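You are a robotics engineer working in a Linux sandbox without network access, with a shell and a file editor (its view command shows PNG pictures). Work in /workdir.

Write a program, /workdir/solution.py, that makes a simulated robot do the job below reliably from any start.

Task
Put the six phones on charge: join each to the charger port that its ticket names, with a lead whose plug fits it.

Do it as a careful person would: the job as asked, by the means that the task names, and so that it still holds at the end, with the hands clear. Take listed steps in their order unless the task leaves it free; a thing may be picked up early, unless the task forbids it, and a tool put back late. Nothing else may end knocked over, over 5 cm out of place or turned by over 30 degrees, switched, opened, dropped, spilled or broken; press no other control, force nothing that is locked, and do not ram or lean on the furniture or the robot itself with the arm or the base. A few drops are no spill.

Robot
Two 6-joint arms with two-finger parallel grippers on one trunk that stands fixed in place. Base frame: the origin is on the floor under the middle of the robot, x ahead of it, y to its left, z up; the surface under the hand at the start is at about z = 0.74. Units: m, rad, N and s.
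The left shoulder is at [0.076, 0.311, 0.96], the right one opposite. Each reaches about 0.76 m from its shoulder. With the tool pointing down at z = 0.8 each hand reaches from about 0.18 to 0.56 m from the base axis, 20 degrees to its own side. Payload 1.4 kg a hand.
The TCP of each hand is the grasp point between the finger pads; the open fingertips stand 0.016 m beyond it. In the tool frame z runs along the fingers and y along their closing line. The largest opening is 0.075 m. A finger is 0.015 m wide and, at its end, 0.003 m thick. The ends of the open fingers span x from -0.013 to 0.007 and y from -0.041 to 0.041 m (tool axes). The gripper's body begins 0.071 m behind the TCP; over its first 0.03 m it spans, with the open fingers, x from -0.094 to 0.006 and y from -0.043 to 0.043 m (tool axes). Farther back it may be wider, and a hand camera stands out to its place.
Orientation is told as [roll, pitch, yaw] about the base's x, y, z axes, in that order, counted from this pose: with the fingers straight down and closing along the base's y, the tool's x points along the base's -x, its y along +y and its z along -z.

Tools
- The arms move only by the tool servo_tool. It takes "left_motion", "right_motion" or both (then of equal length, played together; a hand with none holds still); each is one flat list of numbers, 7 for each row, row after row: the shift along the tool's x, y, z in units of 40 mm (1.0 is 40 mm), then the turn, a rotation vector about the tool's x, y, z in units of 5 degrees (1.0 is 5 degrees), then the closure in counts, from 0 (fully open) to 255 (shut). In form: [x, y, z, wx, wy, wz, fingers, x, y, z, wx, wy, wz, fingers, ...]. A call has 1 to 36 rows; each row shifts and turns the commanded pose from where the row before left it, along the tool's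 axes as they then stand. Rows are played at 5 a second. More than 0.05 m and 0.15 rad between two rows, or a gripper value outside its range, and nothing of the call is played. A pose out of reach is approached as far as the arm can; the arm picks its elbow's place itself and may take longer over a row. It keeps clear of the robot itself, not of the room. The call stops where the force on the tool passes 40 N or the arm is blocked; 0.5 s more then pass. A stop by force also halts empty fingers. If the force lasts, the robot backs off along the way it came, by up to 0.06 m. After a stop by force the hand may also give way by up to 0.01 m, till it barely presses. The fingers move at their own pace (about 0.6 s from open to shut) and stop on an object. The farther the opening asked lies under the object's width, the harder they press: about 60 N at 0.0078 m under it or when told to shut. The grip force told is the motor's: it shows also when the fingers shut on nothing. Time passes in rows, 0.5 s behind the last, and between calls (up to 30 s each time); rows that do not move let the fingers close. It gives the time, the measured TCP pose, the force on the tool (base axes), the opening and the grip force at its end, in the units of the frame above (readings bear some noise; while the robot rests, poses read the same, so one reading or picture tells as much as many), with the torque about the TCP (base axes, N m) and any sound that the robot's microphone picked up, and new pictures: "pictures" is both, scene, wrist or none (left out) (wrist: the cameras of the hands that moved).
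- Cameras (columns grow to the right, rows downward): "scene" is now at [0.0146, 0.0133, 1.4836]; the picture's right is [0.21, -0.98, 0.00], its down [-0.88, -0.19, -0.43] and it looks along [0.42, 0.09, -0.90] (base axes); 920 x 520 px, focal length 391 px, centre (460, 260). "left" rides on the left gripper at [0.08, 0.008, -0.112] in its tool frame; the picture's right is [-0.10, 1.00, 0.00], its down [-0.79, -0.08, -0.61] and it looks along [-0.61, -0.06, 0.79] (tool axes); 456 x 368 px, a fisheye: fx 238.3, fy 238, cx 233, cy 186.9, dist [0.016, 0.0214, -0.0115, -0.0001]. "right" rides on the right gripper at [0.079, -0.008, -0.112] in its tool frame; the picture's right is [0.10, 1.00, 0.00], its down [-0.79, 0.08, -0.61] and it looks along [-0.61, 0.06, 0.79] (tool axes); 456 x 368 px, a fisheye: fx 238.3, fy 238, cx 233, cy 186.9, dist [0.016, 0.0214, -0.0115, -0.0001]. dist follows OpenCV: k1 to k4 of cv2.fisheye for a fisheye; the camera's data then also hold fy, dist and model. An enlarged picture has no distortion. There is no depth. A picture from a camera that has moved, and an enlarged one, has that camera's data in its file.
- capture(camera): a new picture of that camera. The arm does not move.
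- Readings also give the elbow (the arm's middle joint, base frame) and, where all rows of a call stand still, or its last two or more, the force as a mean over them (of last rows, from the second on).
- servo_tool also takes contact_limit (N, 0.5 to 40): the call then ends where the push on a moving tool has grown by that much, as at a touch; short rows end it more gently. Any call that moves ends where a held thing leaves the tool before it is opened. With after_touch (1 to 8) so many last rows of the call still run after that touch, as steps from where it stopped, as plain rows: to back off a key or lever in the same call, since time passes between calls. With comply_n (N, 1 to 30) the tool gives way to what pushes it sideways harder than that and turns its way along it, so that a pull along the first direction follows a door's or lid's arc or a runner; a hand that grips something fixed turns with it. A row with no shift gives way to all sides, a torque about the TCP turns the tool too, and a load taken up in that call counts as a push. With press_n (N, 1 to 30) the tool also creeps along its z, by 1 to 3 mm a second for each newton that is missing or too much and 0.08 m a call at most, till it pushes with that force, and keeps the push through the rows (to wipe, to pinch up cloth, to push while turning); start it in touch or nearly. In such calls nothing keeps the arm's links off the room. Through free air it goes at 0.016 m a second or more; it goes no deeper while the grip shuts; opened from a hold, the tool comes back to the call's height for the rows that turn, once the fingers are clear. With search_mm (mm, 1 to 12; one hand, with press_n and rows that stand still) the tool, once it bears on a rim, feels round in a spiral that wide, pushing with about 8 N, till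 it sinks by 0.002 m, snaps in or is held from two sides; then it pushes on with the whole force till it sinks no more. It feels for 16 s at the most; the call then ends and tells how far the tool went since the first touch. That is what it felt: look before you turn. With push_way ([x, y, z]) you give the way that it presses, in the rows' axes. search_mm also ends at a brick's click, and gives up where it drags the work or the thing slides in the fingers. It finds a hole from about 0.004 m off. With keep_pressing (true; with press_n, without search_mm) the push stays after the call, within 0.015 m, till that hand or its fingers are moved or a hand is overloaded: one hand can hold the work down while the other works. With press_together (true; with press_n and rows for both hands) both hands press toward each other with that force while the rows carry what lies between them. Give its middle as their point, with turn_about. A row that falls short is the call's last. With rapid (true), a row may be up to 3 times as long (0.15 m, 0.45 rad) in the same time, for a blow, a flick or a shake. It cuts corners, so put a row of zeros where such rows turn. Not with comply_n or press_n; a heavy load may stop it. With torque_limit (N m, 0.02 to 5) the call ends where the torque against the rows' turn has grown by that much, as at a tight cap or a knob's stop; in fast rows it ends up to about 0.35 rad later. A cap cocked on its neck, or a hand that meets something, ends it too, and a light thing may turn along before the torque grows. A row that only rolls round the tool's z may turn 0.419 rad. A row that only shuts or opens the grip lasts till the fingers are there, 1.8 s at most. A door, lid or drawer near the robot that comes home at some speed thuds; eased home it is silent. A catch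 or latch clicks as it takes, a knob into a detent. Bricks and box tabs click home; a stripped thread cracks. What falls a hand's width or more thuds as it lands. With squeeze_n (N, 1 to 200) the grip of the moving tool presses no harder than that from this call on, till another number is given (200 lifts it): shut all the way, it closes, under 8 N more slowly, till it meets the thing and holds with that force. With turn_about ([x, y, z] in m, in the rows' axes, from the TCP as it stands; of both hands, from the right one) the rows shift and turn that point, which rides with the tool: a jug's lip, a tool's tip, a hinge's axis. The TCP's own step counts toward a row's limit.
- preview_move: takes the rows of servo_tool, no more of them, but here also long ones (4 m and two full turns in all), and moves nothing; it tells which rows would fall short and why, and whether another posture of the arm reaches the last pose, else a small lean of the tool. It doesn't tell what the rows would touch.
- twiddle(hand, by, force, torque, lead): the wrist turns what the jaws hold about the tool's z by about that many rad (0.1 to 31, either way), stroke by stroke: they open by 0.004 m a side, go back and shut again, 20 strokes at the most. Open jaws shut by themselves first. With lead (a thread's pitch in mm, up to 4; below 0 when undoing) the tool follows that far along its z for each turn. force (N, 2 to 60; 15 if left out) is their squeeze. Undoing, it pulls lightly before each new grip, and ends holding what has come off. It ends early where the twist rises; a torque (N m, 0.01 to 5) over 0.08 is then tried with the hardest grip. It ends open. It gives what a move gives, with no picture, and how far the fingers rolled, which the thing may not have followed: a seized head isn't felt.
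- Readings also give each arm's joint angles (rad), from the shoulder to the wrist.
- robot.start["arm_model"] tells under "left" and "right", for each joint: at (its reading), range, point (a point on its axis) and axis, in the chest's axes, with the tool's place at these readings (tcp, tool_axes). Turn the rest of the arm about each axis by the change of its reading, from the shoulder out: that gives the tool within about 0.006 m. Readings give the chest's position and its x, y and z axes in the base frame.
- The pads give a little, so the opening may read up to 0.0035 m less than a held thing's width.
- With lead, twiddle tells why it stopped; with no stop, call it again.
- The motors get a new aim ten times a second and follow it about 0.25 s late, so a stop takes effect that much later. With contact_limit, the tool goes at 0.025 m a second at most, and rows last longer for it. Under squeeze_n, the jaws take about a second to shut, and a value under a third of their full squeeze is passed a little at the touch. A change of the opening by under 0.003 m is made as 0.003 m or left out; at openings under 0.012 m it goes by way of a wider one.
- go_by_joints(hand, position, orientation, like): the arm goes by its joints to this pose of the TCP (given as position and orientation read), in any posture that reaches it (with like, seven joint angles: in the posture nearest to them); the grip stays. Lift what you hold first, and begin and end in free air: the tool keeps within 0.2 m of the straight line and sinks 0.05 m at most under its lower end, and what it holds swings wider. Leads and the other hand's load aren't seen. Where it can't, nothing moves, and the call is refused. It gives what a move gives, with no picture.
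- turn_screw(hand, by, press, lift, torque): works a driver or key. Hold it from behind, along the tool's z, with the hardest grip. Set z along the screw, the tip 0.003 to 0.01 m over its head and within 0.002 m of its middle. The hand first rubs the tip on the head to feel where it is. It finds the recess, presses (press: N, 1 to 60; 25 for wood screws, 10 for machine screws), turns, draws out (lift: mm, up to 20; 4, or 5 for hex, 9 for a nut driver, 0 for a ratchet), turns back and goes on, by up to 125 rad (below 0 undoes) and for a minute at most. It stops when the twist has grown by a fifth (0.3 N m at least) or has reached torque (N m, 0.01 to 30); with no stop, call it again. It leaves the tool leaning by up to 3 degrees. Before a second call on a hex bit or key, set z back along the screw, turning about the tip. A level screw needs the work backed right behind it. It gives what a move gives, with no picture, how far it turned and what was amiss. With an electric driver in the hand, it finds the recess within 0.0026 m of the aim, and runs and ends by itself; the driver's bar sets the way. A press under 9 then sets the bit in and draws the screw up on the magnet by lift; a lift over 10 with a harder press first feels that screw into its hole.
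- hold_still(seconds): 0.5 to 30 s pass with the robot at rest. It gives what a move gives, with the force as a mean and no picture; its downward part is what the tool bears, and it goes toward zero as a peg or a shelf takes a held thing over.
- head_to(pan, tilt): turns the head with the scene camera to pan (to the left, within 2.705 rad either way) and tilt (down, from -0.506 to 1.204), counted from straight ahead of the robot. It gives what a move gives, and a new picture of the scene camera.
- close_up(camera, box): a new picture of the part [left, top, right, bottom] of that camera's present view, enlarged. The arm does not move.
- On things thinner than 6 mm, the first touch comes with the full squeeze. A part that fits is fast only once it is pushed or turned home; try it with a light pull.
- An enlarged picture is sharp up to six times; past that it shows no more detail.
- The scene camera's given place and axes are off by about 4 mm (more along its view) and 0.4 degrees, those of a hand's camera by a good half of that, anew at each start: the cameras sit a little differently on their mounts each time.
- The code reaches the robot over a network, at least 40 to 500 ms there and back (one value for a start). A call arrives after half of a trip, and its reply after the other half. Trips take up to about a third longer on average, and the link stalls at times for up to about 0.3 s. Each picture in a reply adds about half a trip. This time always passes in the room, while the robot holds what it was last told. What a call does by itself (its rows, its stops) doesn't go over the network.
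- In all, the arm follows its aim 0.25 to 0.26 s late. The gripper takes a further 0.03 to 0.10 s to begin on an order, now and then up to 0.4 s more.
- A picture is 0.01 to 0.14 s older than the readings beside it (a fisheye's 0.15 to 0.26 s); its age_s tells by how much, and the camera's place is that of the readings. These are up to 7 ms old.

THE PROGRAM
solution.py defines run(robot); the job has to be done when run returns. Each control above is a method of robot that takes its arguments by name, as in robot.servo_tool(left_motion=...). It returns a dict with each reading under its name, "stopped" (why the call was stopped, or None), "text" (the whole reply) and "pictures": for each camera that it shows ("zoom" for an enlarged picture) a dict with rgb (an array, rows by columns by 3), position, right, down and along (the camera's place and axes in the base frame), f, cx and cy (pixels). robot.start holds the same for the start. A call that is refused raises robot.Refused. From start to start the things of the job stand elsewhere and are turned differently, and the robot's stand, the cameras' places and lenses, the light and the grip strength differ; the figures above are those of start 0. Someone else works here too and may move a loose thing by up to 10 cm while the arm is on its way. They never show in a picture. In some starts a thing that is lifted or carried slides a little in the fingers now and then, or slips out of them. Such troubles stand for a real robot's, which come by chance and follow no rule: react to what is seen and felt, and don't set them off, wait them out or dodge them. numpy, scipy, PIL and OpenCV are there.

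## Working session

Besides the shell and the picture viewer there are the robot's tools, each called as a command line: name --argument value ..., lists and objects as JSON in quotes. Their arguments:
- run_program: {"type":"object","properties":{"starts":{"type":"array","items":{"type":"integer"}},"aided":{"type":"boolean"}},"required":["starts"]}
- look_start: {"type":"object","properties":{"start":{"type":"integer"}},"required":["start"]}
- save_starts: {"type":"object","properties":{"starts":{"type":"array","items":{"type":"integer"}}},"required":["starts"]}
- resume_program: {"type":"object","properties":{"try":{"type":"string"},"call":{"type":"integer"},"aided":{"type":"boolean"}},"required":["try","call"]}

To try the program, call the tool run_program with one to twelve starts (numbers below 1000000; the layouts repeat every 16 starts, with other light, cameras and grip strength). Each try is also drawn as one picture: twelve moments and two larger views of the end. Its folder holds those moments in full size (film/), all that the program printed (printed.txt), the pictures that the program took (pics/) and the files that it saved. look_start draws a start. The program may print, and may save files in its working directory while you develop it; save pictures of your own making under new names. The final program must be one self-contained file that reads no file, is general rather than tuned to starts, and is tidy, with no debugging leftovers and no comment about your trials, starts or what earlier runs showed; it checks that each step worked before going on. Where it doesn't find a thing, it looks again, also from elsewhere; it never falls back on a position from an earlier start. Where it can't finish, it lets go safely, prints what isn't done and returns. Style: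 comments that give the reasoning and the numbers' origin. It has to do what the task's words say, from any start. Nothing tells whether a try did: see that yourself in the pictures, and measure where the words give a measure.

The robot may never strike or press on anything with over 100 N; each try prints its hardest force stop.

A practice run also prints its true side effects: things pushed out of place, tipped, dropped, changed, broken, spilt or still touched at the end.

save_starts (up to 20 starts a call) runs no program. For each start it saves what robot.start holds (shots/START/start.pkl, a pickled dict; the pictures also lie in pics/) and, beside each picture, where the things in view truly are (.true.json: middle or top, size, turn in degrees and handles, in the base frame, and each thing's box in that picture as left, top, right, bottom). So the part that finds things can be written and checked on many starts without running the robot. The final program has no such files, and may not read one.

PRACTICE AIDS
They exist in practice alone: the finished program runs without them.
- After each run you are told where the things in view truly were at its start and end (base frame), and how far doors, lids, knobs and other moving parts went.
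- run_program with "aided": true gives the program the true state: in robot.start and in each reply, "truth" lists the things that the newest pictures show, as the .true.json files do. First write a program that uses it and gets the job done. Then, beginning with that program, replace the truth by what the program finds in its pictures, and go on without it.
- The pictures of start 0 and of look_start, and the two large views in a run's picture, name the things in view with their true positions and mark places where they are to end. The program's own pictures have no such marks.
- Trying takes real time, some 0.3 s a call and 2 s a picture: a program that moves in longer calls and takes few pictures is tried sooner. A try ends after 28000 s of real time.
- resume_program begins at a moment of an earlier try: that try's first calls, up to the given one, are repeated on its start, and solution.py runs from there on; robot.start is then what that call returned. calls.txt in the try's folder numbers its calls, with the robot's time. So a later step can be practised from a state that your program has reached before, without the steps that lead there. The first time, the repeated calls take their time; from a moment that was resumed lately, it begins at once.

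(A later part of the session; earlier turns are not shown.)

View /workdir/v/all0.png

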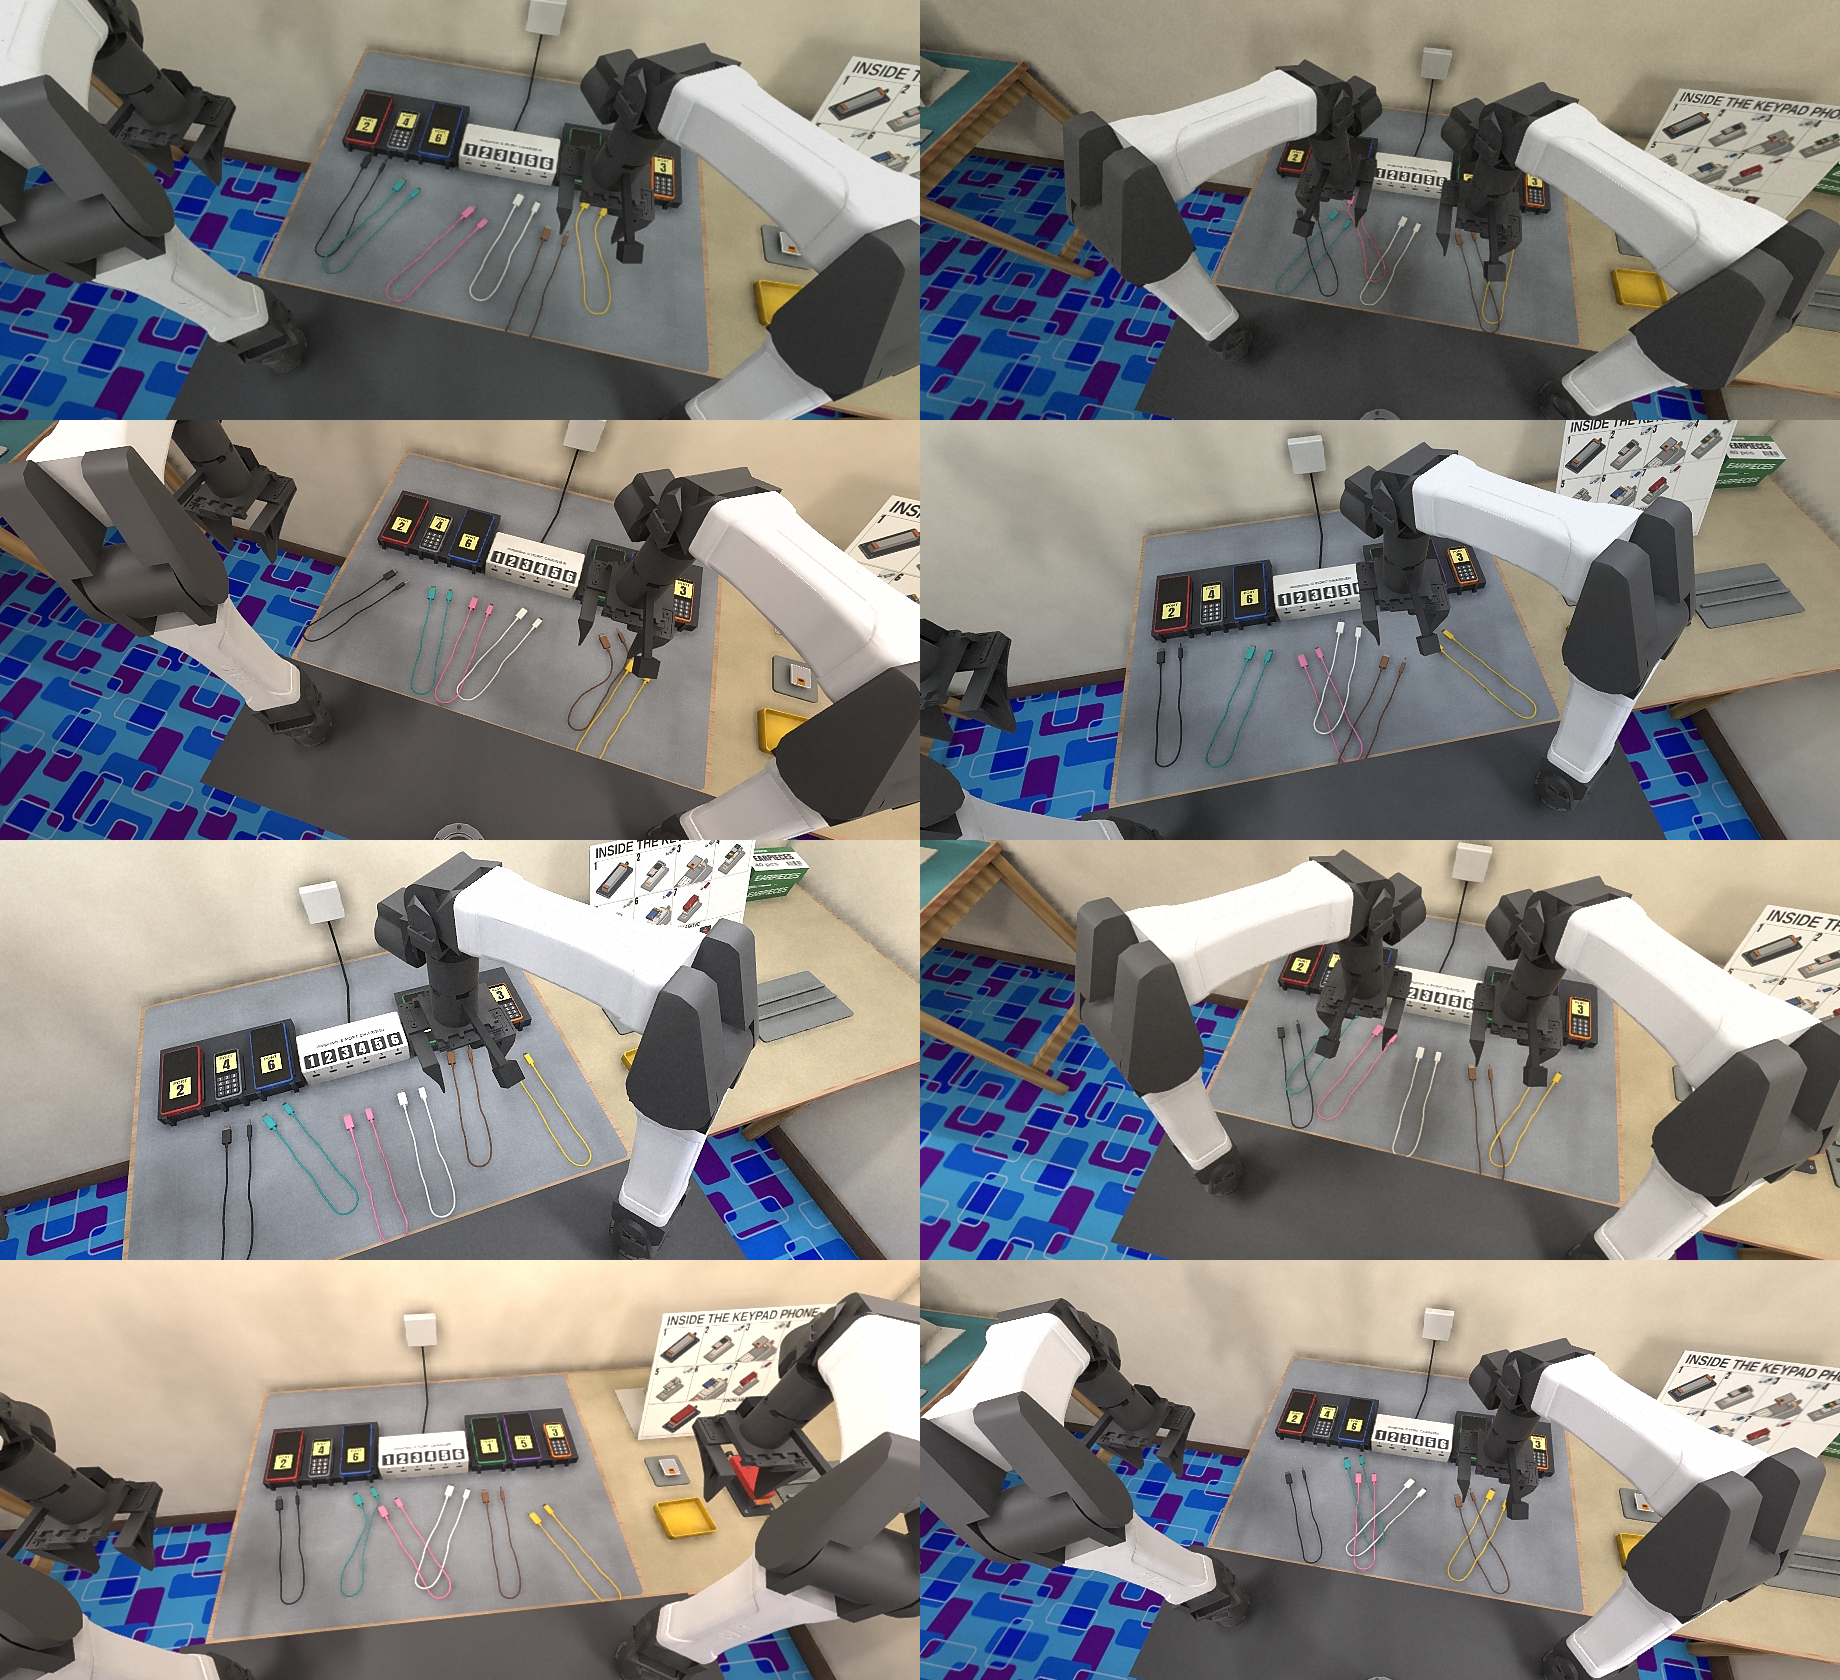

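View /workdir/v/all1.png

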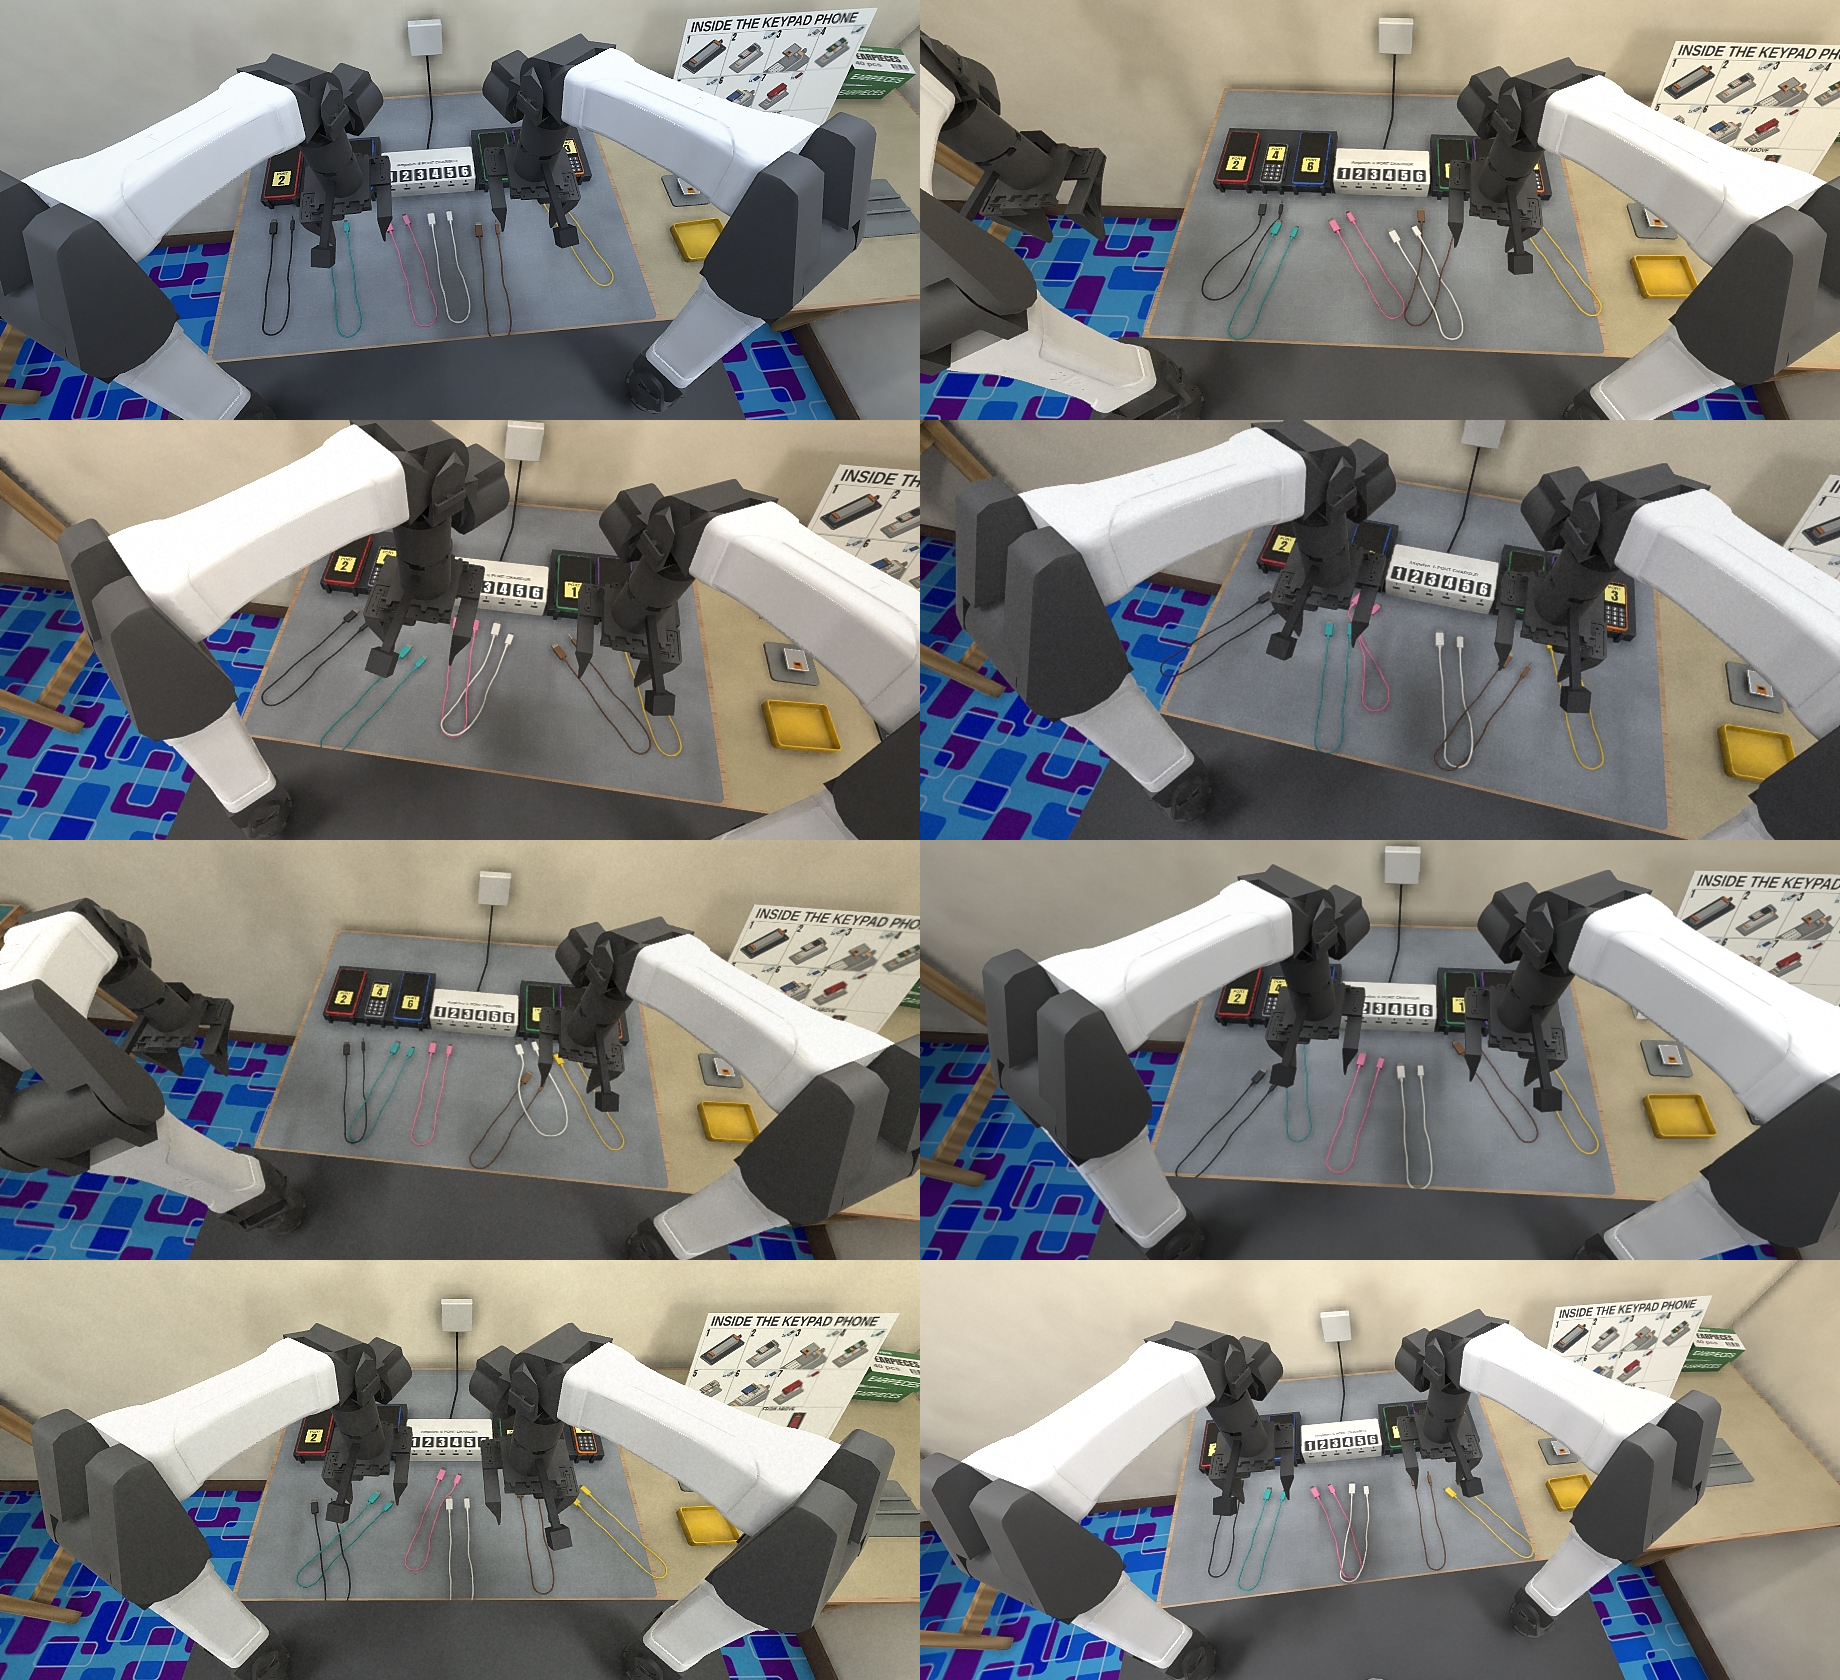

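```bash
cd /workdir; python3 - <<'E'
import json,pickle
for s in range(16):
    d=pickle.load(open(f'/workdir/shots/{s}/start.pkl','rb'))
    print(s,d['left_position'],d['right_position'],d['head pan, tilt'],d['chest position'],d['pictures']['scene']['f'],d['pictures']['left']['f'],d['pictures']['scene']['position'])
    seen={}
    for c in ['scene','left','right']:
        for t in json.load(open(f'/workdir/shots/{s}/pics/000_{c}.true.json'))['things']:
            seen[t['name']]=t
    print('  ','; '.join(f"{n[:-5]} {t['centre']} {t.get('yaw')}"+(f" T{t.get('tilt')}" if t.get('tilt')!=90 else '') for n,t in sorted(seen.items()) if 'lead' not in n))
E
cat > solution.py <<'E'
import numpy as np, pickle
from scipy.spatial.transform import Rotation as Rot
def run(robot):
    print(robot.start.keys())
    print(robot.start.get('truth'))
    r=robot.go_by_joints(hand='right',position=[0.25,-0.5,1.0],orientation=[0,0,0])
    print(r['text'])
    r=robot.go_by_joints(hand='left',position=[0.25,0.5,1.0],orientation=[0,0,0])
    r=robot.head_to(pan=0.1,tilt=0.95)
    print(r['text'])
    print(r.get('truth'))
    p=r['pictures']['scene']
    def proj(p,X):
        d=np.array(X)-p['position']; z=d@p['along']
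        return p['cx']+p['f']*(d@p['right'])/z, p['cy']+p['f']*(d@p['down'])/z
    for X in [(0.58,0.28,0.75),(0.58,0.02,0.75),(0.58,-0.25,0.75),(0.48,0.28,0.75),(0.45,0.02,0.75),(0.45,-0.15,0.75)]:
        u,v=proj(p,X)
        r=robot.close_up(camera='scene',box=[int(u-77),int(v-43),int(u+77),int(v+43)])
        print(r['text'], {k:(v if k!='rgb' else v.shape) for k,v in r['pictures']['zoom'].items()})
E
```

```text
0 [0.259, 0.4723, 1.0093] [0.3088, -0.1218, 0.9752] [0.215, 1.122] [0.0001, 0.0001, 0.9601] 390.6 238.3 [0.0146 0.0133 1.4836]
   black pin [0.511, 0.3, 0.744] -98.0; black wide [0.514, 0.342, 0.744] -98.0; pink small [0.412, 0.044, 0.744] -121.0; pink wide [0.433, 0.081, 0.744] -121.0; teal small [0.455, 0.208, 0.744] -117.0; teal wide [0.468, 0.248, 0.744] -110.0; white small [0.478, -0.062, 0.744] -105.0; white wide [0.488, -0.022, 0.744] -105.0; yellow small [0.499, -0.21, 0.744] -112.0; yellow wide [0.514, -0.171, 0.744] -112.0
1 [0.3005, 0.1466, 0.9741] [0.2564, -0.0922, 0.9989] [0.175, 1.112] [0.0002, 0.0002, 0.9599] 312.6 238.3 [0.0159 0.0109 1.4843]
   black pin [0.446, 0.27, 0.744] -62.0; black wide [0.422, 0.305, 0.745] -64.0; pink small [0.492, 0.134, 0.744] -94.0; pink wide [0.494, 0.176, 0.744] -94.0; teal small [0.417, 0.169, 0.744] -111.0 T89; teal wide [0.438, 0.21, 0.745] -115.0 T87; white small [0.438, -0.019, 0.744] -108.0; white wide [0.45, 0.021, 0.744] -108.0; yellow small [0.458, -0.283, 0.744] -100.0; yellow wide [0.461, -0.241, 0.744] -98.0
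2 [0.2676, 0.4564, 1.0222] [0.3101, -0.1238, 0.9754] [0.316, 1.171] [-0.0001, -0.0001, 0.96] 366.9 238.3 [0.0096 0.0182 1.4806]
   black pin [0.449, 0.306, 0.744] -122.0; black wide [0.468, 0.344, 0.744] -122.0; pink small [0.45, 0.088, 0.744] -92.0; pink wide [0.456, 0.128, 0.744] -91.0; teal small [0.457, 0.189, 0.744] -81.0; teal wide [0.45, 0.231, 0.744] -81.0; white small [0.451, -0.027, 0.744] -111.0; white wide [0.465, 0.013, 0.744] -112.0; yellow small [0.4, -0.287, 0.744] -110.0; yellow wide [0.413, -0.247, 0.744] -110.0
3 [0.255, 0.4699, 1.0258] [0.3158, -0.105, 0.9754] [-0.188, 1.091] [-0.0001, -0.0001, 0.9598] 379.9 238.3 [ 0.0172 -0.0121  1.4856]
   black pin [0.504, 0.352, 0.744] -88.0; black wide [0.498, 0.394, 0.744] -88.0; pink small [0.44, 0.049, 0.744] -76.0 T87; pink wide [0.428, 0.087, 0.744] -77.0; teal small [0.453, 0.159, 0.744] -113.0; teal wide [0.469, 0.198, 0.744] -113.0; white small [0.477, -0.046, 0.744] -106.0; white wide [0.498, -0.008, 0.744] -109.0; yellow small [0.431, -0.244, 0.744] -56.0; yellow wide [0.407, -0.209, 0.744] -56.0
4 [0.2726, 0.4517, 1.024] [0.3051, -0.1306, 1.0048] [-0.326, 1.021] [-0.0, 0.0, 0.9598] 421.7 238.3 [ 0.0193 -0.0221  1.4903]
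   black pin [0.481, 0.25, 0.744] -94.0; black wide [0.479, 0.293, 0.744] -94.0; pink small [0.437, 0.024, 0.744] -87.0; pink wide [0.434, 0.066, 0.744] -87.0; teal small [0.501, 0.175, 0.744] -66.0; teal wide [0.483, 0.213, 0.744] -66.0; white small [0.45, -0.089, 0.744] -92.0; white wide [0.451, -0.047, 0.744] -92.0; yellow small [0.458, -0.326, 0.744] -84.0; yellow wide [0.453, -0.284, 0.744] -84.0
5 [0.3083, 0.123, 0.9752] [0.3138, -0.1064, 0.9758] [0.23, 1.14] [0.0001, 0.0, 0.9601] 363.6 238.3 [0.0133 0.0139 1.4826]
   black pin [0.438, 0.322, 0.744] -63.0; black wide [0.415, 0.358, 0.744] -65.0; pink small [0.46, 0.091, 0.744] -110.0; pink wide [0.474, 0.131, 0.744] -110.0; teal small [0.509, 0.193, 0.744] -108.0; teal wide [0.517, 0.234, 0.744] -103.0; white small [0.437, -0.02, 0.744] -93.0; white wide [0.438, 0.022, 0.744] -93.0; yellow small [0.445, -0.29, 0.744] -114.0; yellow wide [0.454, -0.248, 0.744] -109.0
6 [0.2576, 0.4639, 0.9944] [0.2674, -0.4577, 1.0253] [-0.106, 1.037] [-0.0001, -0.0002, 0.9599] 361.0 238.3 [ 0.0216 -0.0071  1.4892]
   black pin [0.507, 0.33, 0.744] -80.0; black wide [0.495, 0.371, 0.744] -80.0; pink small [0.468, 0.088, 0.744] -64.0; pink wide [0.45, 0.126, 0.744] -66.0; teal small [0.506, 0.147, 0.744] -67.0; teal wide [0.488, 0.185, 0.744] -66.0; white small [0.478, -0.077, 0.744] -113.0; white wide [0.491, -0.037, 0.744] -112.0; yellow small [0.415, -0.263, 0.744] -64.0; yellow wide [0.396, -0.226, 0.744] -64.0
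7 [0.2611, 0.4624, 0.9941] [0.3079, -0.1253, 0.9759] [0.18, 1.1] [0.0001, -0.0002, 0.9602] 318.0 238.3 [0.0166 0.0113 1.4851]
   black pin [0.437, 0.297, 0.744] -63.0; black wide [0.414, 0.332, 0.744] -63.0; pink small [0.454, 0.104, 0.744] -78.0 T87; pink wide [0.447, 0.146, 0.744] -79.0; teal small [0.505, 0.15, 0.744] -67.0; teal wide [0.487, 0.187, 0.744] -67.0; white small [0.433, -0.029, 0.744] -123.0; white wide [0.455, 0.006, 0.744] -122.0; yellow small [0.437, -0.247, 0.744] -108.0; yellow wide [0.458, -0.207, 0.744] -112.0
8 [0.3098, 0.1311, 0.9758] [0.3077, -0.1388, 0.9778] [-0.099, 1.086] [-0.0001, -0.0001, 0.96] 376.6 238.3 [ 0.0183 -0.0064  1.4859]
   black pin [0.49, 0.337, 0.744] -87.0; black wide [0.483, 0.379, 0.744] -87.0; pink small [0.474, 0.079, 0.744] -71.0; pink wide [0.463, 0.12, 0.744] -73.0; teal small [0.47, 0.214, 0.744] -81.0; teal wide [0.462, 0.256, 0.744] -81.0; white small [0.476, -0.021, 0.744] -86.0; white wide [0.473, 0.021, 0.744] -86.0; yellow small [0.519, -0.277, 0.744] -71.0; yellow wide [0.505, -0.237, 0.744] -71.0
9 [0.2679, 0.4561, 1.0098] [0.2989, -0.1446, 0.975] [0.037, 1.077] [-0.0002, -0.0001, 0.96] 389.1 238.3 [0.0192 0.0024 1.4865]
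   black pin [0.498, 0.247, 0.744] -89.0; black wide [0.492, 0.289, 0.744] -89.0; pink small [0.478, 0.087, 0.744] -59.0; pink wide [0.454, 0.122, 0.744] -59.0; teal small [0.434, 0.207, 0.744] -104.0; teal wide [0.443, 0.248, 0.744] -104.0; white small [0.448, -0.06, 0.744] -63.0 T87; white wide [0.433, -0.012, 0.744] -61.0; yellow small [0.505, -0.325, 0.744] -63.0; yellow wide [0.486, -0.287, 0.744] -63.0
10 [0.258, 0.0879, 1.0287] [0.2932, -0.1579, 0.9746] [0.145, 1.084] [-0.0001, -0.0001, 0.9599] 409.5 238.3 [0.0181 0.0094 1.4861]
   black pin [0.464, 0.284, 0.744] -121.0; black wide [0.482, 0.322, 0.744] -121.0; pink small [0.497, 0.052, 0.744] -92.0; pink wide [0.495, 0.093, 0.744] -89.0; teal small [0.392, 0.151, 0.744] -119.0; teal wide [0.412, 0.188, 0.744] -119.0; white small [0.471, -0.022, 0.744] -103.0; white wide [0.493, 0.008, 0.744] -97.0; yellow small [0.516, -0.294, 0.744] -75.0; yellow wide [0.505, -0.253, 0.744] -75.0
11 [0.294, 0.1577, 0.9745] [0.3075, -0.1251, 0.9752] [0.229, 1.1] [0.0001, -0.0001, 0.9599] 431.0 238.3 [0.016  0.0144 1.4851]
   black pin [0.455, 0.327, 0.744] -127.0; black wide [0.476, 0.364, 0.744] -127.0; pink small [0.499, 0.138, 0.744] -116.0; pink wide [0.517, 0.176, 0.744] -116.0; teal small [0.442, 0.176, 0.744] -79.0; teal wide [0.433, 0.217, 0.744] -79.0; white small [0.463, -0.041, 0.744] -81.0; white wide [0.461, -0.001, 0.744] -79.0; yellow small [0.517, -0.252, 0.744] -74.0; yellow wide [0.505, -0.212, 0.744] -74.0
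12 [0.2591, 0.4636, 0.9724] [0.2975, -0.1507, 0.9746] [0.105, 1.094] [-0.0001, 0.0, 0.96] 352.5 238.3 [0.0178 0.0067 1.4854]
   black pin [0.478, 0.292, 0.744] -76.0; black wide [0.461, 0.33, 0.744] -77.0; pink small [0.485, 0.074, 0.744] -93.0; pink wide [0.486, 0.116, 0.744] -93.0; teal small [0.468, 0.168, 0.744] -105.0; teal wide [0.477, 0.209, 0.744] -104.0; white small [0.519, -0.139, 0.744] -72.0; white wide [0.505, -0.099, 0.744] -72.0; yellow small [0.506, -0.234, 0.744] -65.0; yellow wide [0.487, -0.196, 0.744] -65.0
13 [0.3129, 0.111, 0.9753] [0.2959, -0.1536, 0.9958] [0.051, 1.091] [0.0, -0.0001, 0.9598] 394.5 238.3 [0.0182 0.0032 1.4856]
   black pin [0.392, 0.245, 0.744] -120.0; black wide [0.409, 0.284, 0.744] -120.0; pink small [0.454, 0.028, 0.744] -102.0; pink wide [0.462, 0.069, 0.744] -102.0; teal small [0.52, 0.206, 0.744] -79.0; teal wide [0.512, 0.248, 0.744] -79.0; white small [0.439, -0.058, 0.744] -85.0; white wide [0.435, -0.016, 0.744] -85.0; yellow small [0.517, -0.325, 0.744] -71.0; yellow wide [0.502, -0.285, 0.744] -71.0
14 [0.3027, 0.1363, 0.9758] [0.2514, -0.1007, 1.007] [0.002, 1.065] [-0.0, 0.0001, 0.96] 356.3 238.3 [2.0000e-02 2.0000e-04 1.4873e+00]
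   black pin [0.415, 0.294, 0.744] -70.0; black wide [0.409, 0.336, 0.744] -76.0; pink small [0.486, -0.002, 0.744] -110.0; pink wide [0.5, 0.038, 0.744] -110.0; teal small [0.411, 0.162, 0.744] -128.0; teal wide [0.435, 0.197, 0.744] -123.0; white small [0.42, -0.024, 0.744] -88.0; white wide [0.417, 0.018, 0.744] -88.0; yellow small [0.454, -0.309, 0.744] -53.0; yellow wide [0.428, -0.276, 0.744] -53.0
15 [0.2989, 0.145, 1.0051] [0.2956, -0.1539, 0.9971] [-0.127, 1.087] [-0.0, 0.0001, 0.9599] 320.6 238.3 [ 0.018  -0.0082  1.4858]
   black pin [0.499, 0.298, 0.744] -94.0; black wide [0.498, 0.341, 0.744] -94.0; pink small [0.45, 0.06, 0.744] -69.0; pink wide [0.445, 0.104, 0.744] -67.0; teal small [0.446, 0.187, 0.744] -105.0; teal wide [0.456, 0.228, 0.744] -104.0; white small [0.435, -0.032, 0.744] -90.0; white wide [0.446, 0.004, 0.744] -97.0; yellow small [0.425, -0.286, 0.744] -56.0; yellow wide [0.401, -0.251, 0.744] -56.0
```

run_program --starts '[0]' --aided true

```text
start 0: the program ran to its end; ended at 5 s after 9 calls; force stops 0; side effects: none; picture: runs/002_start0/film.png
truly, at the start (base frame, m): white lead middle [0.346, -0.005, 0.742]; white wide plug middle [0.488, -0.022, 0.744], turned -105.0 degrees; white small plug middle [0.478, -0.062, 0.744], turned -105.0 degrees; black lead middle [0.37, 0.342, 0.742]; black wide plug middle [0.514, 0.342, 0.744], turned -98.0 degrees; black pin plug middle [0.511, 0.3, 0.744], turned -98.0 degrees; yellow lead middle [0.37, -0.192, 0.742]; yellow wide plug middle [0.514, -0.171, 0.744], turned -112.0 degrees; yellow small plug middle [0.499, -0.21, 0.744], turned -112.0 degrees; teal lead middle [0.333, 0.289, 0.743]; teal wide plug middle [0.468, 0.248, 0.744], turned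 -110.0 degrees; teal small plug middle [0.455, 0.208, 0.744], turned -117.0 degrees; pink lead middle [0.301, 0.136, 0.742]; pink wide plug middle [0.433, 0.081, 0.744], turned -121.0 degrees; pink small plug middle [0.412, 0.044, 0.744], turned -121.0 degrees; brown lead middle [0.275, -0.083, 0.742]
truly, at the end (base frame, m): white lead middle [0.346, -0.005, 0.742]; white wide plug middle [0.488, -0.022, 0.744], turned -105.0 degrees; white small plug middle [0.478, -0.062, 0.744], turned -105.0 degrees; black lead middle [0.37, 0.342, 0.742]; black wide plug middle [0.514, 0.342, 0.744], turned -98.0 degrees; black pin plug middle [0.511, 0.3, 0.744], turned -98.0 degrees; yellow lead middle [0.37, -0.192, 0.742]; yellow wide plug middle [0.514, -0.171, 0.744], turned -112.0 degrees; yellow small plug middle [0.499, -0.21, 0.744], turned -112.0 degrees; teal lead middle [0.333, 0.289, 0.743]; teal wide plug middle [0.468, 0.248, 0.744], turned -110.0 degrees; teal small plug middle [0.455, 0.208, 0.744], turned -117.0 degrees; pink lead middle [0.301, 0.136, 0.742]; pink wide plug middle [0.433, 0.081, 0.744], turned -121.0 degrees; pink small plug middle [0.412, 0.044, 0.744], turned -121.0 degrees; brown lead middle [0.275, -0.083, 0.742]
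t_top_z': [0.74, 0.748]}, {'name': 'pink lead', 'centre': [0.301, 0.136, 0.742], 'corners': [[0.411, 0.094, 0.744], [0.22, 0.204, 0.742], [0.205, 0.176, 0.742], [0.393, 0.056, 0.744]], 'top_z': 0.744}, {'name': 'pink wide plug', 'centre': [0.433, 0.081, 0.744], 'size': [0.016, 0.009, 0.037], 'yaw': -121.0, 'tilt': 90, 'foot_top_z': [0.74, 0.749]}, {'name': 'pink small plug', 'centre': [0.412, 0.044, 0.744], 'size': [0.012, 0.008, 0.03], 'yaw': -121.0, 'tilt': 90, 'foot_top_z': [0.74, 0.748]}, {'name': 'brown lead', 'centre': [0.275, -0.083, 0.742], 'corners': [[0.393, -0.086, 0.744], [0.176, -0.046, 0.742], [0.173, -0.076, 0.742], [0.388, -0.128, 0.744]], 'top_z': 0.744}]
5.97 times; it has an f, cx and cy of its own {'position': array([0.027 , 0.0074, 1.4953]), 'right': array([ 0.1003, -0.995 ,  0.    ]), 'down': array([-0.8097, -0.0816, -0.5811]), 'along': array([ 0.5782,  0.0583, -0.8138]), 'f': 2333.3, 'cx': 997.7, 'cy': 355.6, 'age_s': 0.095, 'rgb': (520, 920, 3)}
5.97 times; it has an f, cx and cy of its own {'position': array([0.027 , 0.0074, 1.4953]), 'right': array([ 0.1003, -0.995 ,  0.    ]), 'down': array([-0.8097, -0.0816, -0.5811]), 'along': array([ 0.5782,  0.0583, -0.8138]), 'f': 2333.3, 'cx': 352.5, 'cy': 301.8, 'age_s': 0.098, 'rgb': (520, 920, 3)}
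5.97 times; it has an f, cx and cy of its own {'position': array([0.027 , 0.0074, 1.4953]), 'right': array([ 0.1003, -0.995 ,  0.    ]), 'down': array([-0.8097, -0.0816, -0.5811]), 'along': array([ 0.5782,  0.0583, -0.8138]), 'f': 2333.3, 'cx': -334.5, 'cy': 248.1, 'age_s': 0.101, 'rgb': (520, 920, 3)}
5.97 times; it has an f, cx and cy of its own {'position': array([0.027 , 0.0074, 1.4953]), 'right': array([ 0.1003, -0.995 ,  0.    ]), 'down': array([-0.8097, -0.0816, -0.5811]), 'along': array([ 0.5782,  0.0583, -0.8138]), 'f': 2333.3, 'cx': 1057.4, 'cy': 146.5, 'age_s': 0.118, 'rgb': (520, 920, 3)}
5.97 times; it has an f, cx and cy of its own {'position': array([0.027 , 0.0074, 1.4953]), 'right': array([ 0.1003, -0.995 ,  0.    ]), 'down': array([-0.8097, -0.0816, -0.5811]), 'along': array([ 0.5782,  0.0583, -0.8138]), 'f': 2333.3, 'cx': 382.3, 'cy': 15.1, 'age_s': 0.111, 'rgb': (520, 920, 3)}
5.97 times; it has an f, cx and cy of its own {'position': array([0.027 , 0.0074, 1.4953]), 'right': array([ 0.1003, -0.995 ,  0.    ]), 'down': array([-0.8097, -0.0816, -0.5811]), 'along': array([ 0.5782,  0.0583, -0.8138]), 'f': 2333.3, 'cx': -89.6, 'cy': -20.8, 'age_s': 0.104, 'rgb': (520, 920, 3)}
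```

```bash
cd /workdir; ls -R runs/002_start0; cat runs/002_start0/calls.txt; head -c 5000 runs/002_start0/printed.txt
```

```text
runs/002_start0:
calls.txt
film
film.png
pics
printed.txt
solution.py

runs/002_start0/film:
00_0s.png
01_0s.png
02_0s.png
03_4s.png
04_4s.png
05_4s.png
06_4s.png
07_4s.png
08_4s.png
09_5s.png
10_5s.png
11_5s.png

runs/002_start0/pics:
000_left.json
000_left.png
000_right.json
000_right.png
000_scene.json
000_scene.png
003_scene.json
003_scene.png
004_zoom.json
004_zoom.png
005_zoom.json
005_zoom.png
006_zoom.json
006_zoom.png
007_zoom.json
007_zoom.png
008_zoom.json
008_zoom.png
009_zoom.json
009_zoom.png
1 1.6 s go_by_joints
2 2.5 s go_by_joints
3 3.7 s head_to
4 3.8 s close_up
5 4.0 s close_up
6 4.2 s close_up
7 4.3 s close_up
8 4.5 s close_up
9 4.7 s close_up
dict_keys(['stopped', 'text', 'time', 'left_position', 'left_orientation', 'left_force', 'left_ft_torque', 'left_grip_width', 'left_grasp_force', 'left_joint angles', 'left_elbow', 'right_position', 'right_orientation', 'right_force', 'right_ft_torque', 'right_grip_width', 'right_grasp_force', 'right_joint angles', 'right_elbow', 'chest position', 'chest axes', 'head pan, tilt', 'truth', 'pictures', 'arm_model'])
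[{'name': 'white lead', 'centre': [0.346, -0.005, 0.742], 'corners': [[0.464, -0.015, 0.744], [0.25, 0.038, 0.742], [0.245, 0.009, 0.742], [0.456, -0.056, 0.744]], 'top_z': 0.744}, {'name': 'white wide plug', 'centre': [0.488, -0.022, 0.744], 'size': [0.016, 0.009, 0.037], 'yaw': -105.0, 'tilt': 90, 'foot_top_z': [0.74, 0.749]}, {'name': 'white small plug', 'centre': [0.478, -0.062, 0.744], 'size': [0.012, 0.008, 0.03], 'yaw': -105.0, 'tilt': 90, 'foot_top_z': [0.74, 0.748]}, {'name': 'black lead', 'centre': [0.37, 0.342, 0.742], 'corners': [[0.488, 0.346, 0.744], [0.269, 0.373, 0.742], [0.268, 0.343, 0.742], [0.485, 0.304, 0.744]], 'top_z': 0.744}, {'name': 'black wide plug', 'centre': [0.514, 0.342, 0.744], 'size': [0.016, 0.009, 0.037], 'yaw': -98.0, 'tilt': 90, 'foot_top_z': [0.74, 0.749]}, {'name': 'black pin plug', 'centre': [0.511, 0.3, 0.744], 'size': [0.008, 0.008, 0.038], 'yaw': -98.0, 'tilt': 90, 'foot_top_z': [0.74, 0.748]}, {'name': 'yellow lead', 'centre': [0.37, -0.192, 0.742], 'corners': [[0.478, -0.202, 0.744], [0.49, -0.161, 0.744], [0.268, -0.193, 0.742], [0.273, -0.227, 0.742]], 'top_z': 0.744}, {'name': 'yellow wide plug', 'centre': [0.514, -0.171, 0.744], 'size': [0.016, 0.009, 0.037], 'yaw': -112.0, 'tilt': 90, 'foot_top_z': [0.74, 0.749]}, {'name': 'yellow small plug', 'centre': [0.499, -0.21, 0.744], 'size': [0.012, 0.008, 0.03], 'yaw': -112.0, 'tilt': 90, 'foot_top_z': [0.74, 0.748]}, {'name': 'teal lead', 'centre': [0.333, 0.289, 0.743], 'corners': [[0.444, 0.257, 0.744], [0.244, 0.347, 0.744], [0.234, 0.317, 0.742], [0.435, 0.218, 0.744]], 'top_z': 0.745}, {'name': 'teal wide plug', 'centre': [0.468, 0.248, 0.744], 'size': [0.016, 0.009, 0.037], 'yaw': -110.0, 'tilt': 90, 'foot_top_z': [0.74, 0.749]}, {'name': 'teal small plug', 'centre': [0.455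, 0.208, 0.744], 'size': [0.012, 0.008, 0.03], 'yaw': -117.0, 'tilt': 90, 'foot_top_z': [0.74, 0.748]}, {'name': 'pink lead', 'centre': [0.301, 0.136, 0.742], 'corners': [[0.411, 0.094, 0.744], [0.22, 0.204, 0.742], [0.205, 0.176, 0.742], [0.393, 0.056, 0.744]], 'top_z': 0.744}, {'name': 'pink wide plug', 'centre': [0.433, 0.081, 0.744], 'size': [0.016, 0.009, 0.037], 'yaw': -121.0, 'tilt': 90, 'foot_top_z': [0.74, 0.749]}, {'name': 'pink small plug', 'centre': [0.412, 0.044, 0.744], 'size': [0.012, 0.008, 0.03], 'yaw': -121.0, 'tilt': 90, 'foot_top_z': [0.74, 0.748]}, {'name': 'brown lead', 'centre': [0.275, -0.083, 0.742], 'corners': [[0.393, -0.086, 0.744], [0.176, -0.046, 0.742], [0.173, -0.076, 0.742], [0.388, -0.128, 0.744]], 'top_z': 0.744}]
time: 1.6
left_position: [0.2591, 0.4722, 1.0093]
left_orientation: [0.007, 0.003, 0.007]
left_force: [0.3, -0.4, 0.0]
left_ft_torque: [-0.03, -0.01, 0.03]
left_grip_width: 0.075
left_grasp_force: 0.1
left_joint angles: [-0.613, 0.101, 0.0, 1.602, 1.436, 1.58, -0.606]
left_elbow: [0.098, 0.327, 1.223]
right_position: [0.2563, -0.5018, 0.9977]
right_orientation: [-0.007, -0.007, -0.052]
right_force: [3.0, -1.8, 2.2]
right_ft_torque: [-0.02, -0.07, -0.03]
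right_grip_width: 0.075
right_grasp_force: 0.1
right_joint angles: [-0.703, 0.157, 0.0, 1.585, 1.391, 1.571, -0.651]
right_elbow: [0.107, -0.3401, 1.2209]
chest position: [0.0, 0.0001, 0.9601]
chest axes: [[1.0, -0.0002, 0.0], [0.0002, 1.0, 0.0], [0.0, 0.0, 1.0]]
head pan, tilt: [0.215, 1.122]
time: 3.7
left_position: [0.247, 0.4965, 1.0025]
left_orientation: [0.002, 0.01, 0.002]
left_force: [-0.5, -1.1, -0.7]
left_ft_torque: [-0.04, 0.06, 0.04]
left_grip_width: 0.075
left_grasp_force: 0.1
left_joint angles: [-0.7, 0.127, 0.0, 1.602, 1.419, 1.58, -0.698]
left_elbow: [0.101, 0.334, 1.2221]
right_position: [0.2542, -0.5038, 0.9981]
right_orientation: [-0.004, -0.004, -0.009]
right_force: [2.9, -2.6, 0.9]
right_ft_torque: [-0.01, -0.03, -0.07]
right_grip_width: 0.075
right_grasp_force: 0.0
right_joint angles: [-0.709, 0.157, 0.0, 1.585, 1.396, 1.571, -0.7]
right_elbow: [0.106, -0.3401, 1.2211]
chest position: [0.0001, 0.0001, 0.9601]
chest axes: [[1.0, 0.0, 0.0], [0.0, 1.0, 0.0], [0.0, 0.0, 1.0]]
head pan, tilt: [0.101, 0.951]
[{'name': 'white lead', 'centre': [0.346, -0.005, 0.742], 'corners': [[0.464, -0.015, 0.744], [0.25, 0.038, 0.742], [0.245, 0.009, 0.742], [0.456, -0.056, 0.744]], 'top_z': 0.744}, {'name': 'white wide plug', 'centre': [0.488, -0.022, 0.744], 'size': [0.016, 0.009, 0.037], 'yaw': -105.0, 'tilt': 90, 'foot_top_z': [0.74, 0.749]}, {'name': 'white small plug', 'centre': [0.478, -0.062, 0.744], 'size': [0.012, 0.008, 0.03], 'yaw': -105.0, 'tilt': 90, 'foot_top_z': [0.74, 0.748]}, {'name': 'black lead', 'centre': [0.37, 0.
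```

View /workdir/runs/002_start0/pics/004_zoom.png

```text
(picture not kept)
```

View /workdir/runs/002_start0/pics/005_zoom.png

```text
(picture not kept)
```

View /workdir/runs/002_start0/pics/006_zoom.png

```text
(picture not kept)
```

View /workdir/runs/002_start0/pics/009_zoom.png

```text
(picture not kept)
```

View /workdir/runs/002_start0/film.png

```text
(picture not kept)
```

```bash
mkdir -p /workdir/dev; cd /workdir; cat > dev/geo.py <<'E'
import numpy as np, json, pickle
from scipy.spatial.transform import Rotation as Rot
from PIL import Image
def loadpic(path):
    d=json.load(open(path+'.json'))
    for k in ('position','right','down','along'): d[k]=np.array(d[k])
    d['rgb']=np.array(Image.open(path+'.png').convert('RGB'))
    return d
def ray(p,u,v):
    d=p['along']+p['right']*(u-p['cx'])/p['f']+p['down']*(v-p['cy'])/p['f']
    return d/np.linalg.norm(d)
def onz(p,u,v,z):
    d=ray(p,u,v); return p['position']+d*(z-p['position'][2])/d[2]
def onx(p,u,v,x):
    d=ray(p,u,v); return p['position']+d*(x-p['position'][0])/d[0]
def proj(p,X):
    d=np.array(X)-p['position']; z=d@p['along']
    return np.array([p['cx']+p['f']*(d@p['right'])/z, p['cy']+p['f']*(d@p['down'])/z]).T
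R0=np.diag([-1.,1,-1])
def rpy2R(rpy): return Rot.from_euler('xyz',rpy).as_matrix()@R0
def R2rpy(R): return Rot.from_matrix(R@R0.T).as_euler('xyz')
def fk(m,q):
    R=np.eye(3); t=np.zeros(3)
    for a,p,q0,qq in zip(m['axis'],m['point'],m['at'],q):
        a=np.array(a,float)
        if not a.any(): continue
        r=Rot.from_rotvec(a/np.linalg.norm(a)*(qq-q0)).as_matrix(); p=np.array(p)
        t=R@(p-r@p)+t; R=R@r
    return R@np.array(m['tcp'])+t+[0,0,0.96], R@np.array(m['tool_axes']).T
def ik(m,pos,R,q0=None):
    from scipy.optimize import least_squares
    idx=[0,1,3,4,5,6]
    q=np.array(m['at'] if q0 is None else q0,float); rg=np.array(m['range'])
    def f(x):
        qq=q.copy(); qq[idx]=x; p,r=fk(m,qq)
        return np.r_[p-pos,0.2*Rot.from_matrix(r@R.T).as_rotvec()]
    s=least_squares(f,q[idx],bounds=(rg[idx,0],rg[idx,1]))
    return s.x,np.linalg.norm(s.fun)
E
python3 - <<'E'
import sys; sys.path.insert(0,'dev')
from geo import *
np.set_printoptions(precision=4,suppress=True)
p=loadpic('runs/002_start0/pics/005_zoom')
a=onz(p,178,328,0.74); b=onz(p,712,373,0.74); print(a,b)
x=(a[0]+b[0])/2
for uv in [(223,288),(311,296),(399,303),(488,311),(577,319),(666,326),(172,255),(726,302)]: print(onx(p,*uv,x))
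print('white wide',onz(p,540,470,0.744))
p=loadpic('runs/002_start0/pics/004_zoom')
print(onz(p,165,339,0.74),onz(p,747,390,0.74),onz(p,780,374,0.74))
for uv in [(221,287),(443,306),(661,325)]: print(onx(p,*uv,x-0.008))
p=loadpic('runs/002_start0/pics/006_zoom')
print(onz(p,98,342,0.74),onz(p,690,393,0.74),onz(p,755,379,0.74))
for uv in [(192,291),(428,311),(666,331)]: print(onx(p,*uv,x-0.008))
d=pickle.load(open('shots/0/start.pkl','rb'))
m=d['arm_model']['left']
print(fk(m,m['at']))
for y in [0.35,0.1,0.0,-0.08,-0.15]:
  for th in [0,15,30,45]:
    q,e=ik(m,np.array([0.55,y,0.775]),rpy2R([0,-np.radians(th),0]))
    print(y,th,q,round(e,4))
E
```

```text
[0.5441 0.1287 0.74  ] [ 0.5438 -0.0812  0.74  ]
[0.5439 0.1095 0.7698]
[0.5439 0.0755 0.7693]
[0.5439 0.0417 0.7694]
[0.5439 0.0076 0.769 ]
[ 0.5439 -0.0264  0.7685]
[ 0.5439 -0.0602  0.7687]
[0.5439 0.128  0.7885]
[ 0.5439 -0.0805  0.7873]
white wide [ 0.4905 -0.0168  0.744 ]
[0.5384 0.3936 0.74  ] [0.5372 0.158  0.74  ] [0.5461 0.1463 0.74  ]
[0.5359 0.3582 0.7822]
[0.5359 0.2715 0.7817]
[0.5359 0.1872 0.7809]
[ 0.536  -0.1094  0.74  ] [ 0.5353 -0.3336  0.74  ] [ 0.5442 -0.3593  0.74  ]
[ 0.5359 -0.1383  0.7792]
[ 0.5359 -0.225   0.7788]
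[ 0.5359 -0.3115  0.7785]
(array([0.2589, 0.4724, 1.0093]), array([[-1.    , -0.0071, -0.0037],
       [-0.0071,  0.9999,  0.0076],
       [ 0.0036,  0.0077, -1.    ]]))
0.35 0 [-0.0933  1.4633  0.24    1.4308  1.5708 -0.0935] 0.002
0.35 15 [-0.1017  0.9693  1.2105  0.7013  1.5445 -0.0984] 0.0
0.35 30 [-0.1118  0.7711  1.6484  0.2012  1.5149 -0.097 ] 0.0
0.35 45 [-0.1232  0.6841  1.9706 -0.2947  1.4838 -0.0874] 0.0
0.1 0 [0.3579 1.4615 0.24   1.3494 1.5704 0.3637] 0.0236
0.1 15 [0.388  1.1667 0.8237 0.908  1.6688 0.3759] 0.0
0.1 30 [0.4225 0.9128 1.3717 0.3724 1.7772 0.3712] 0.0
0.1 45 [ 0.4602  0.8029  1.7193 -0.1112  1.8902  0.337 ] 0.0
0.0 0 [0.5108 1.4648 0.24   1.2429 1.5706 0.5284] 0.0504
0.0 15 [0.5496 1.4611 0.2401 1.1553 1.7057 0.5318] 0.0156
0.0 30 [0.5933 1.1426 0.9163 0.6361 1.8541 0.5284] 0.0
0.0 45 [0.6394 0.9748 1.363  0.1274 2.0063 0.4839] 0.0
-0.08 0 [0.6172 1.4734 0.2401 1.1307 1.5724 0.6491] 0.0774
-0.08 15 [0.6594 1.4736 0.24   1.0445 1.7284 0.6345] 0.045
-0.08 30 [0.706  1.4851 0.24   0.9478 1.8978 0.6246] 0.0136
-0.08 45 [0.7555 1.2182 0.8646 0.4295 2.0769 0.5874] 0.0
-0.15 0 [0.6993 1.4866 0.2401 1.016  1.5763 0.7464] 0.1045
-0.15 15 [0.7424 1.49   0.2401 0.9299 1.7447 0.7102] 0.0744
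-0.15 30 [0.7884 1.5059 0.24   0.8276 1.9213 0.676 ] 0.0453
-0.15 45 [0.8372 1.5376 0.2401 0.6968 2.1114 0.6349] 0.018
```

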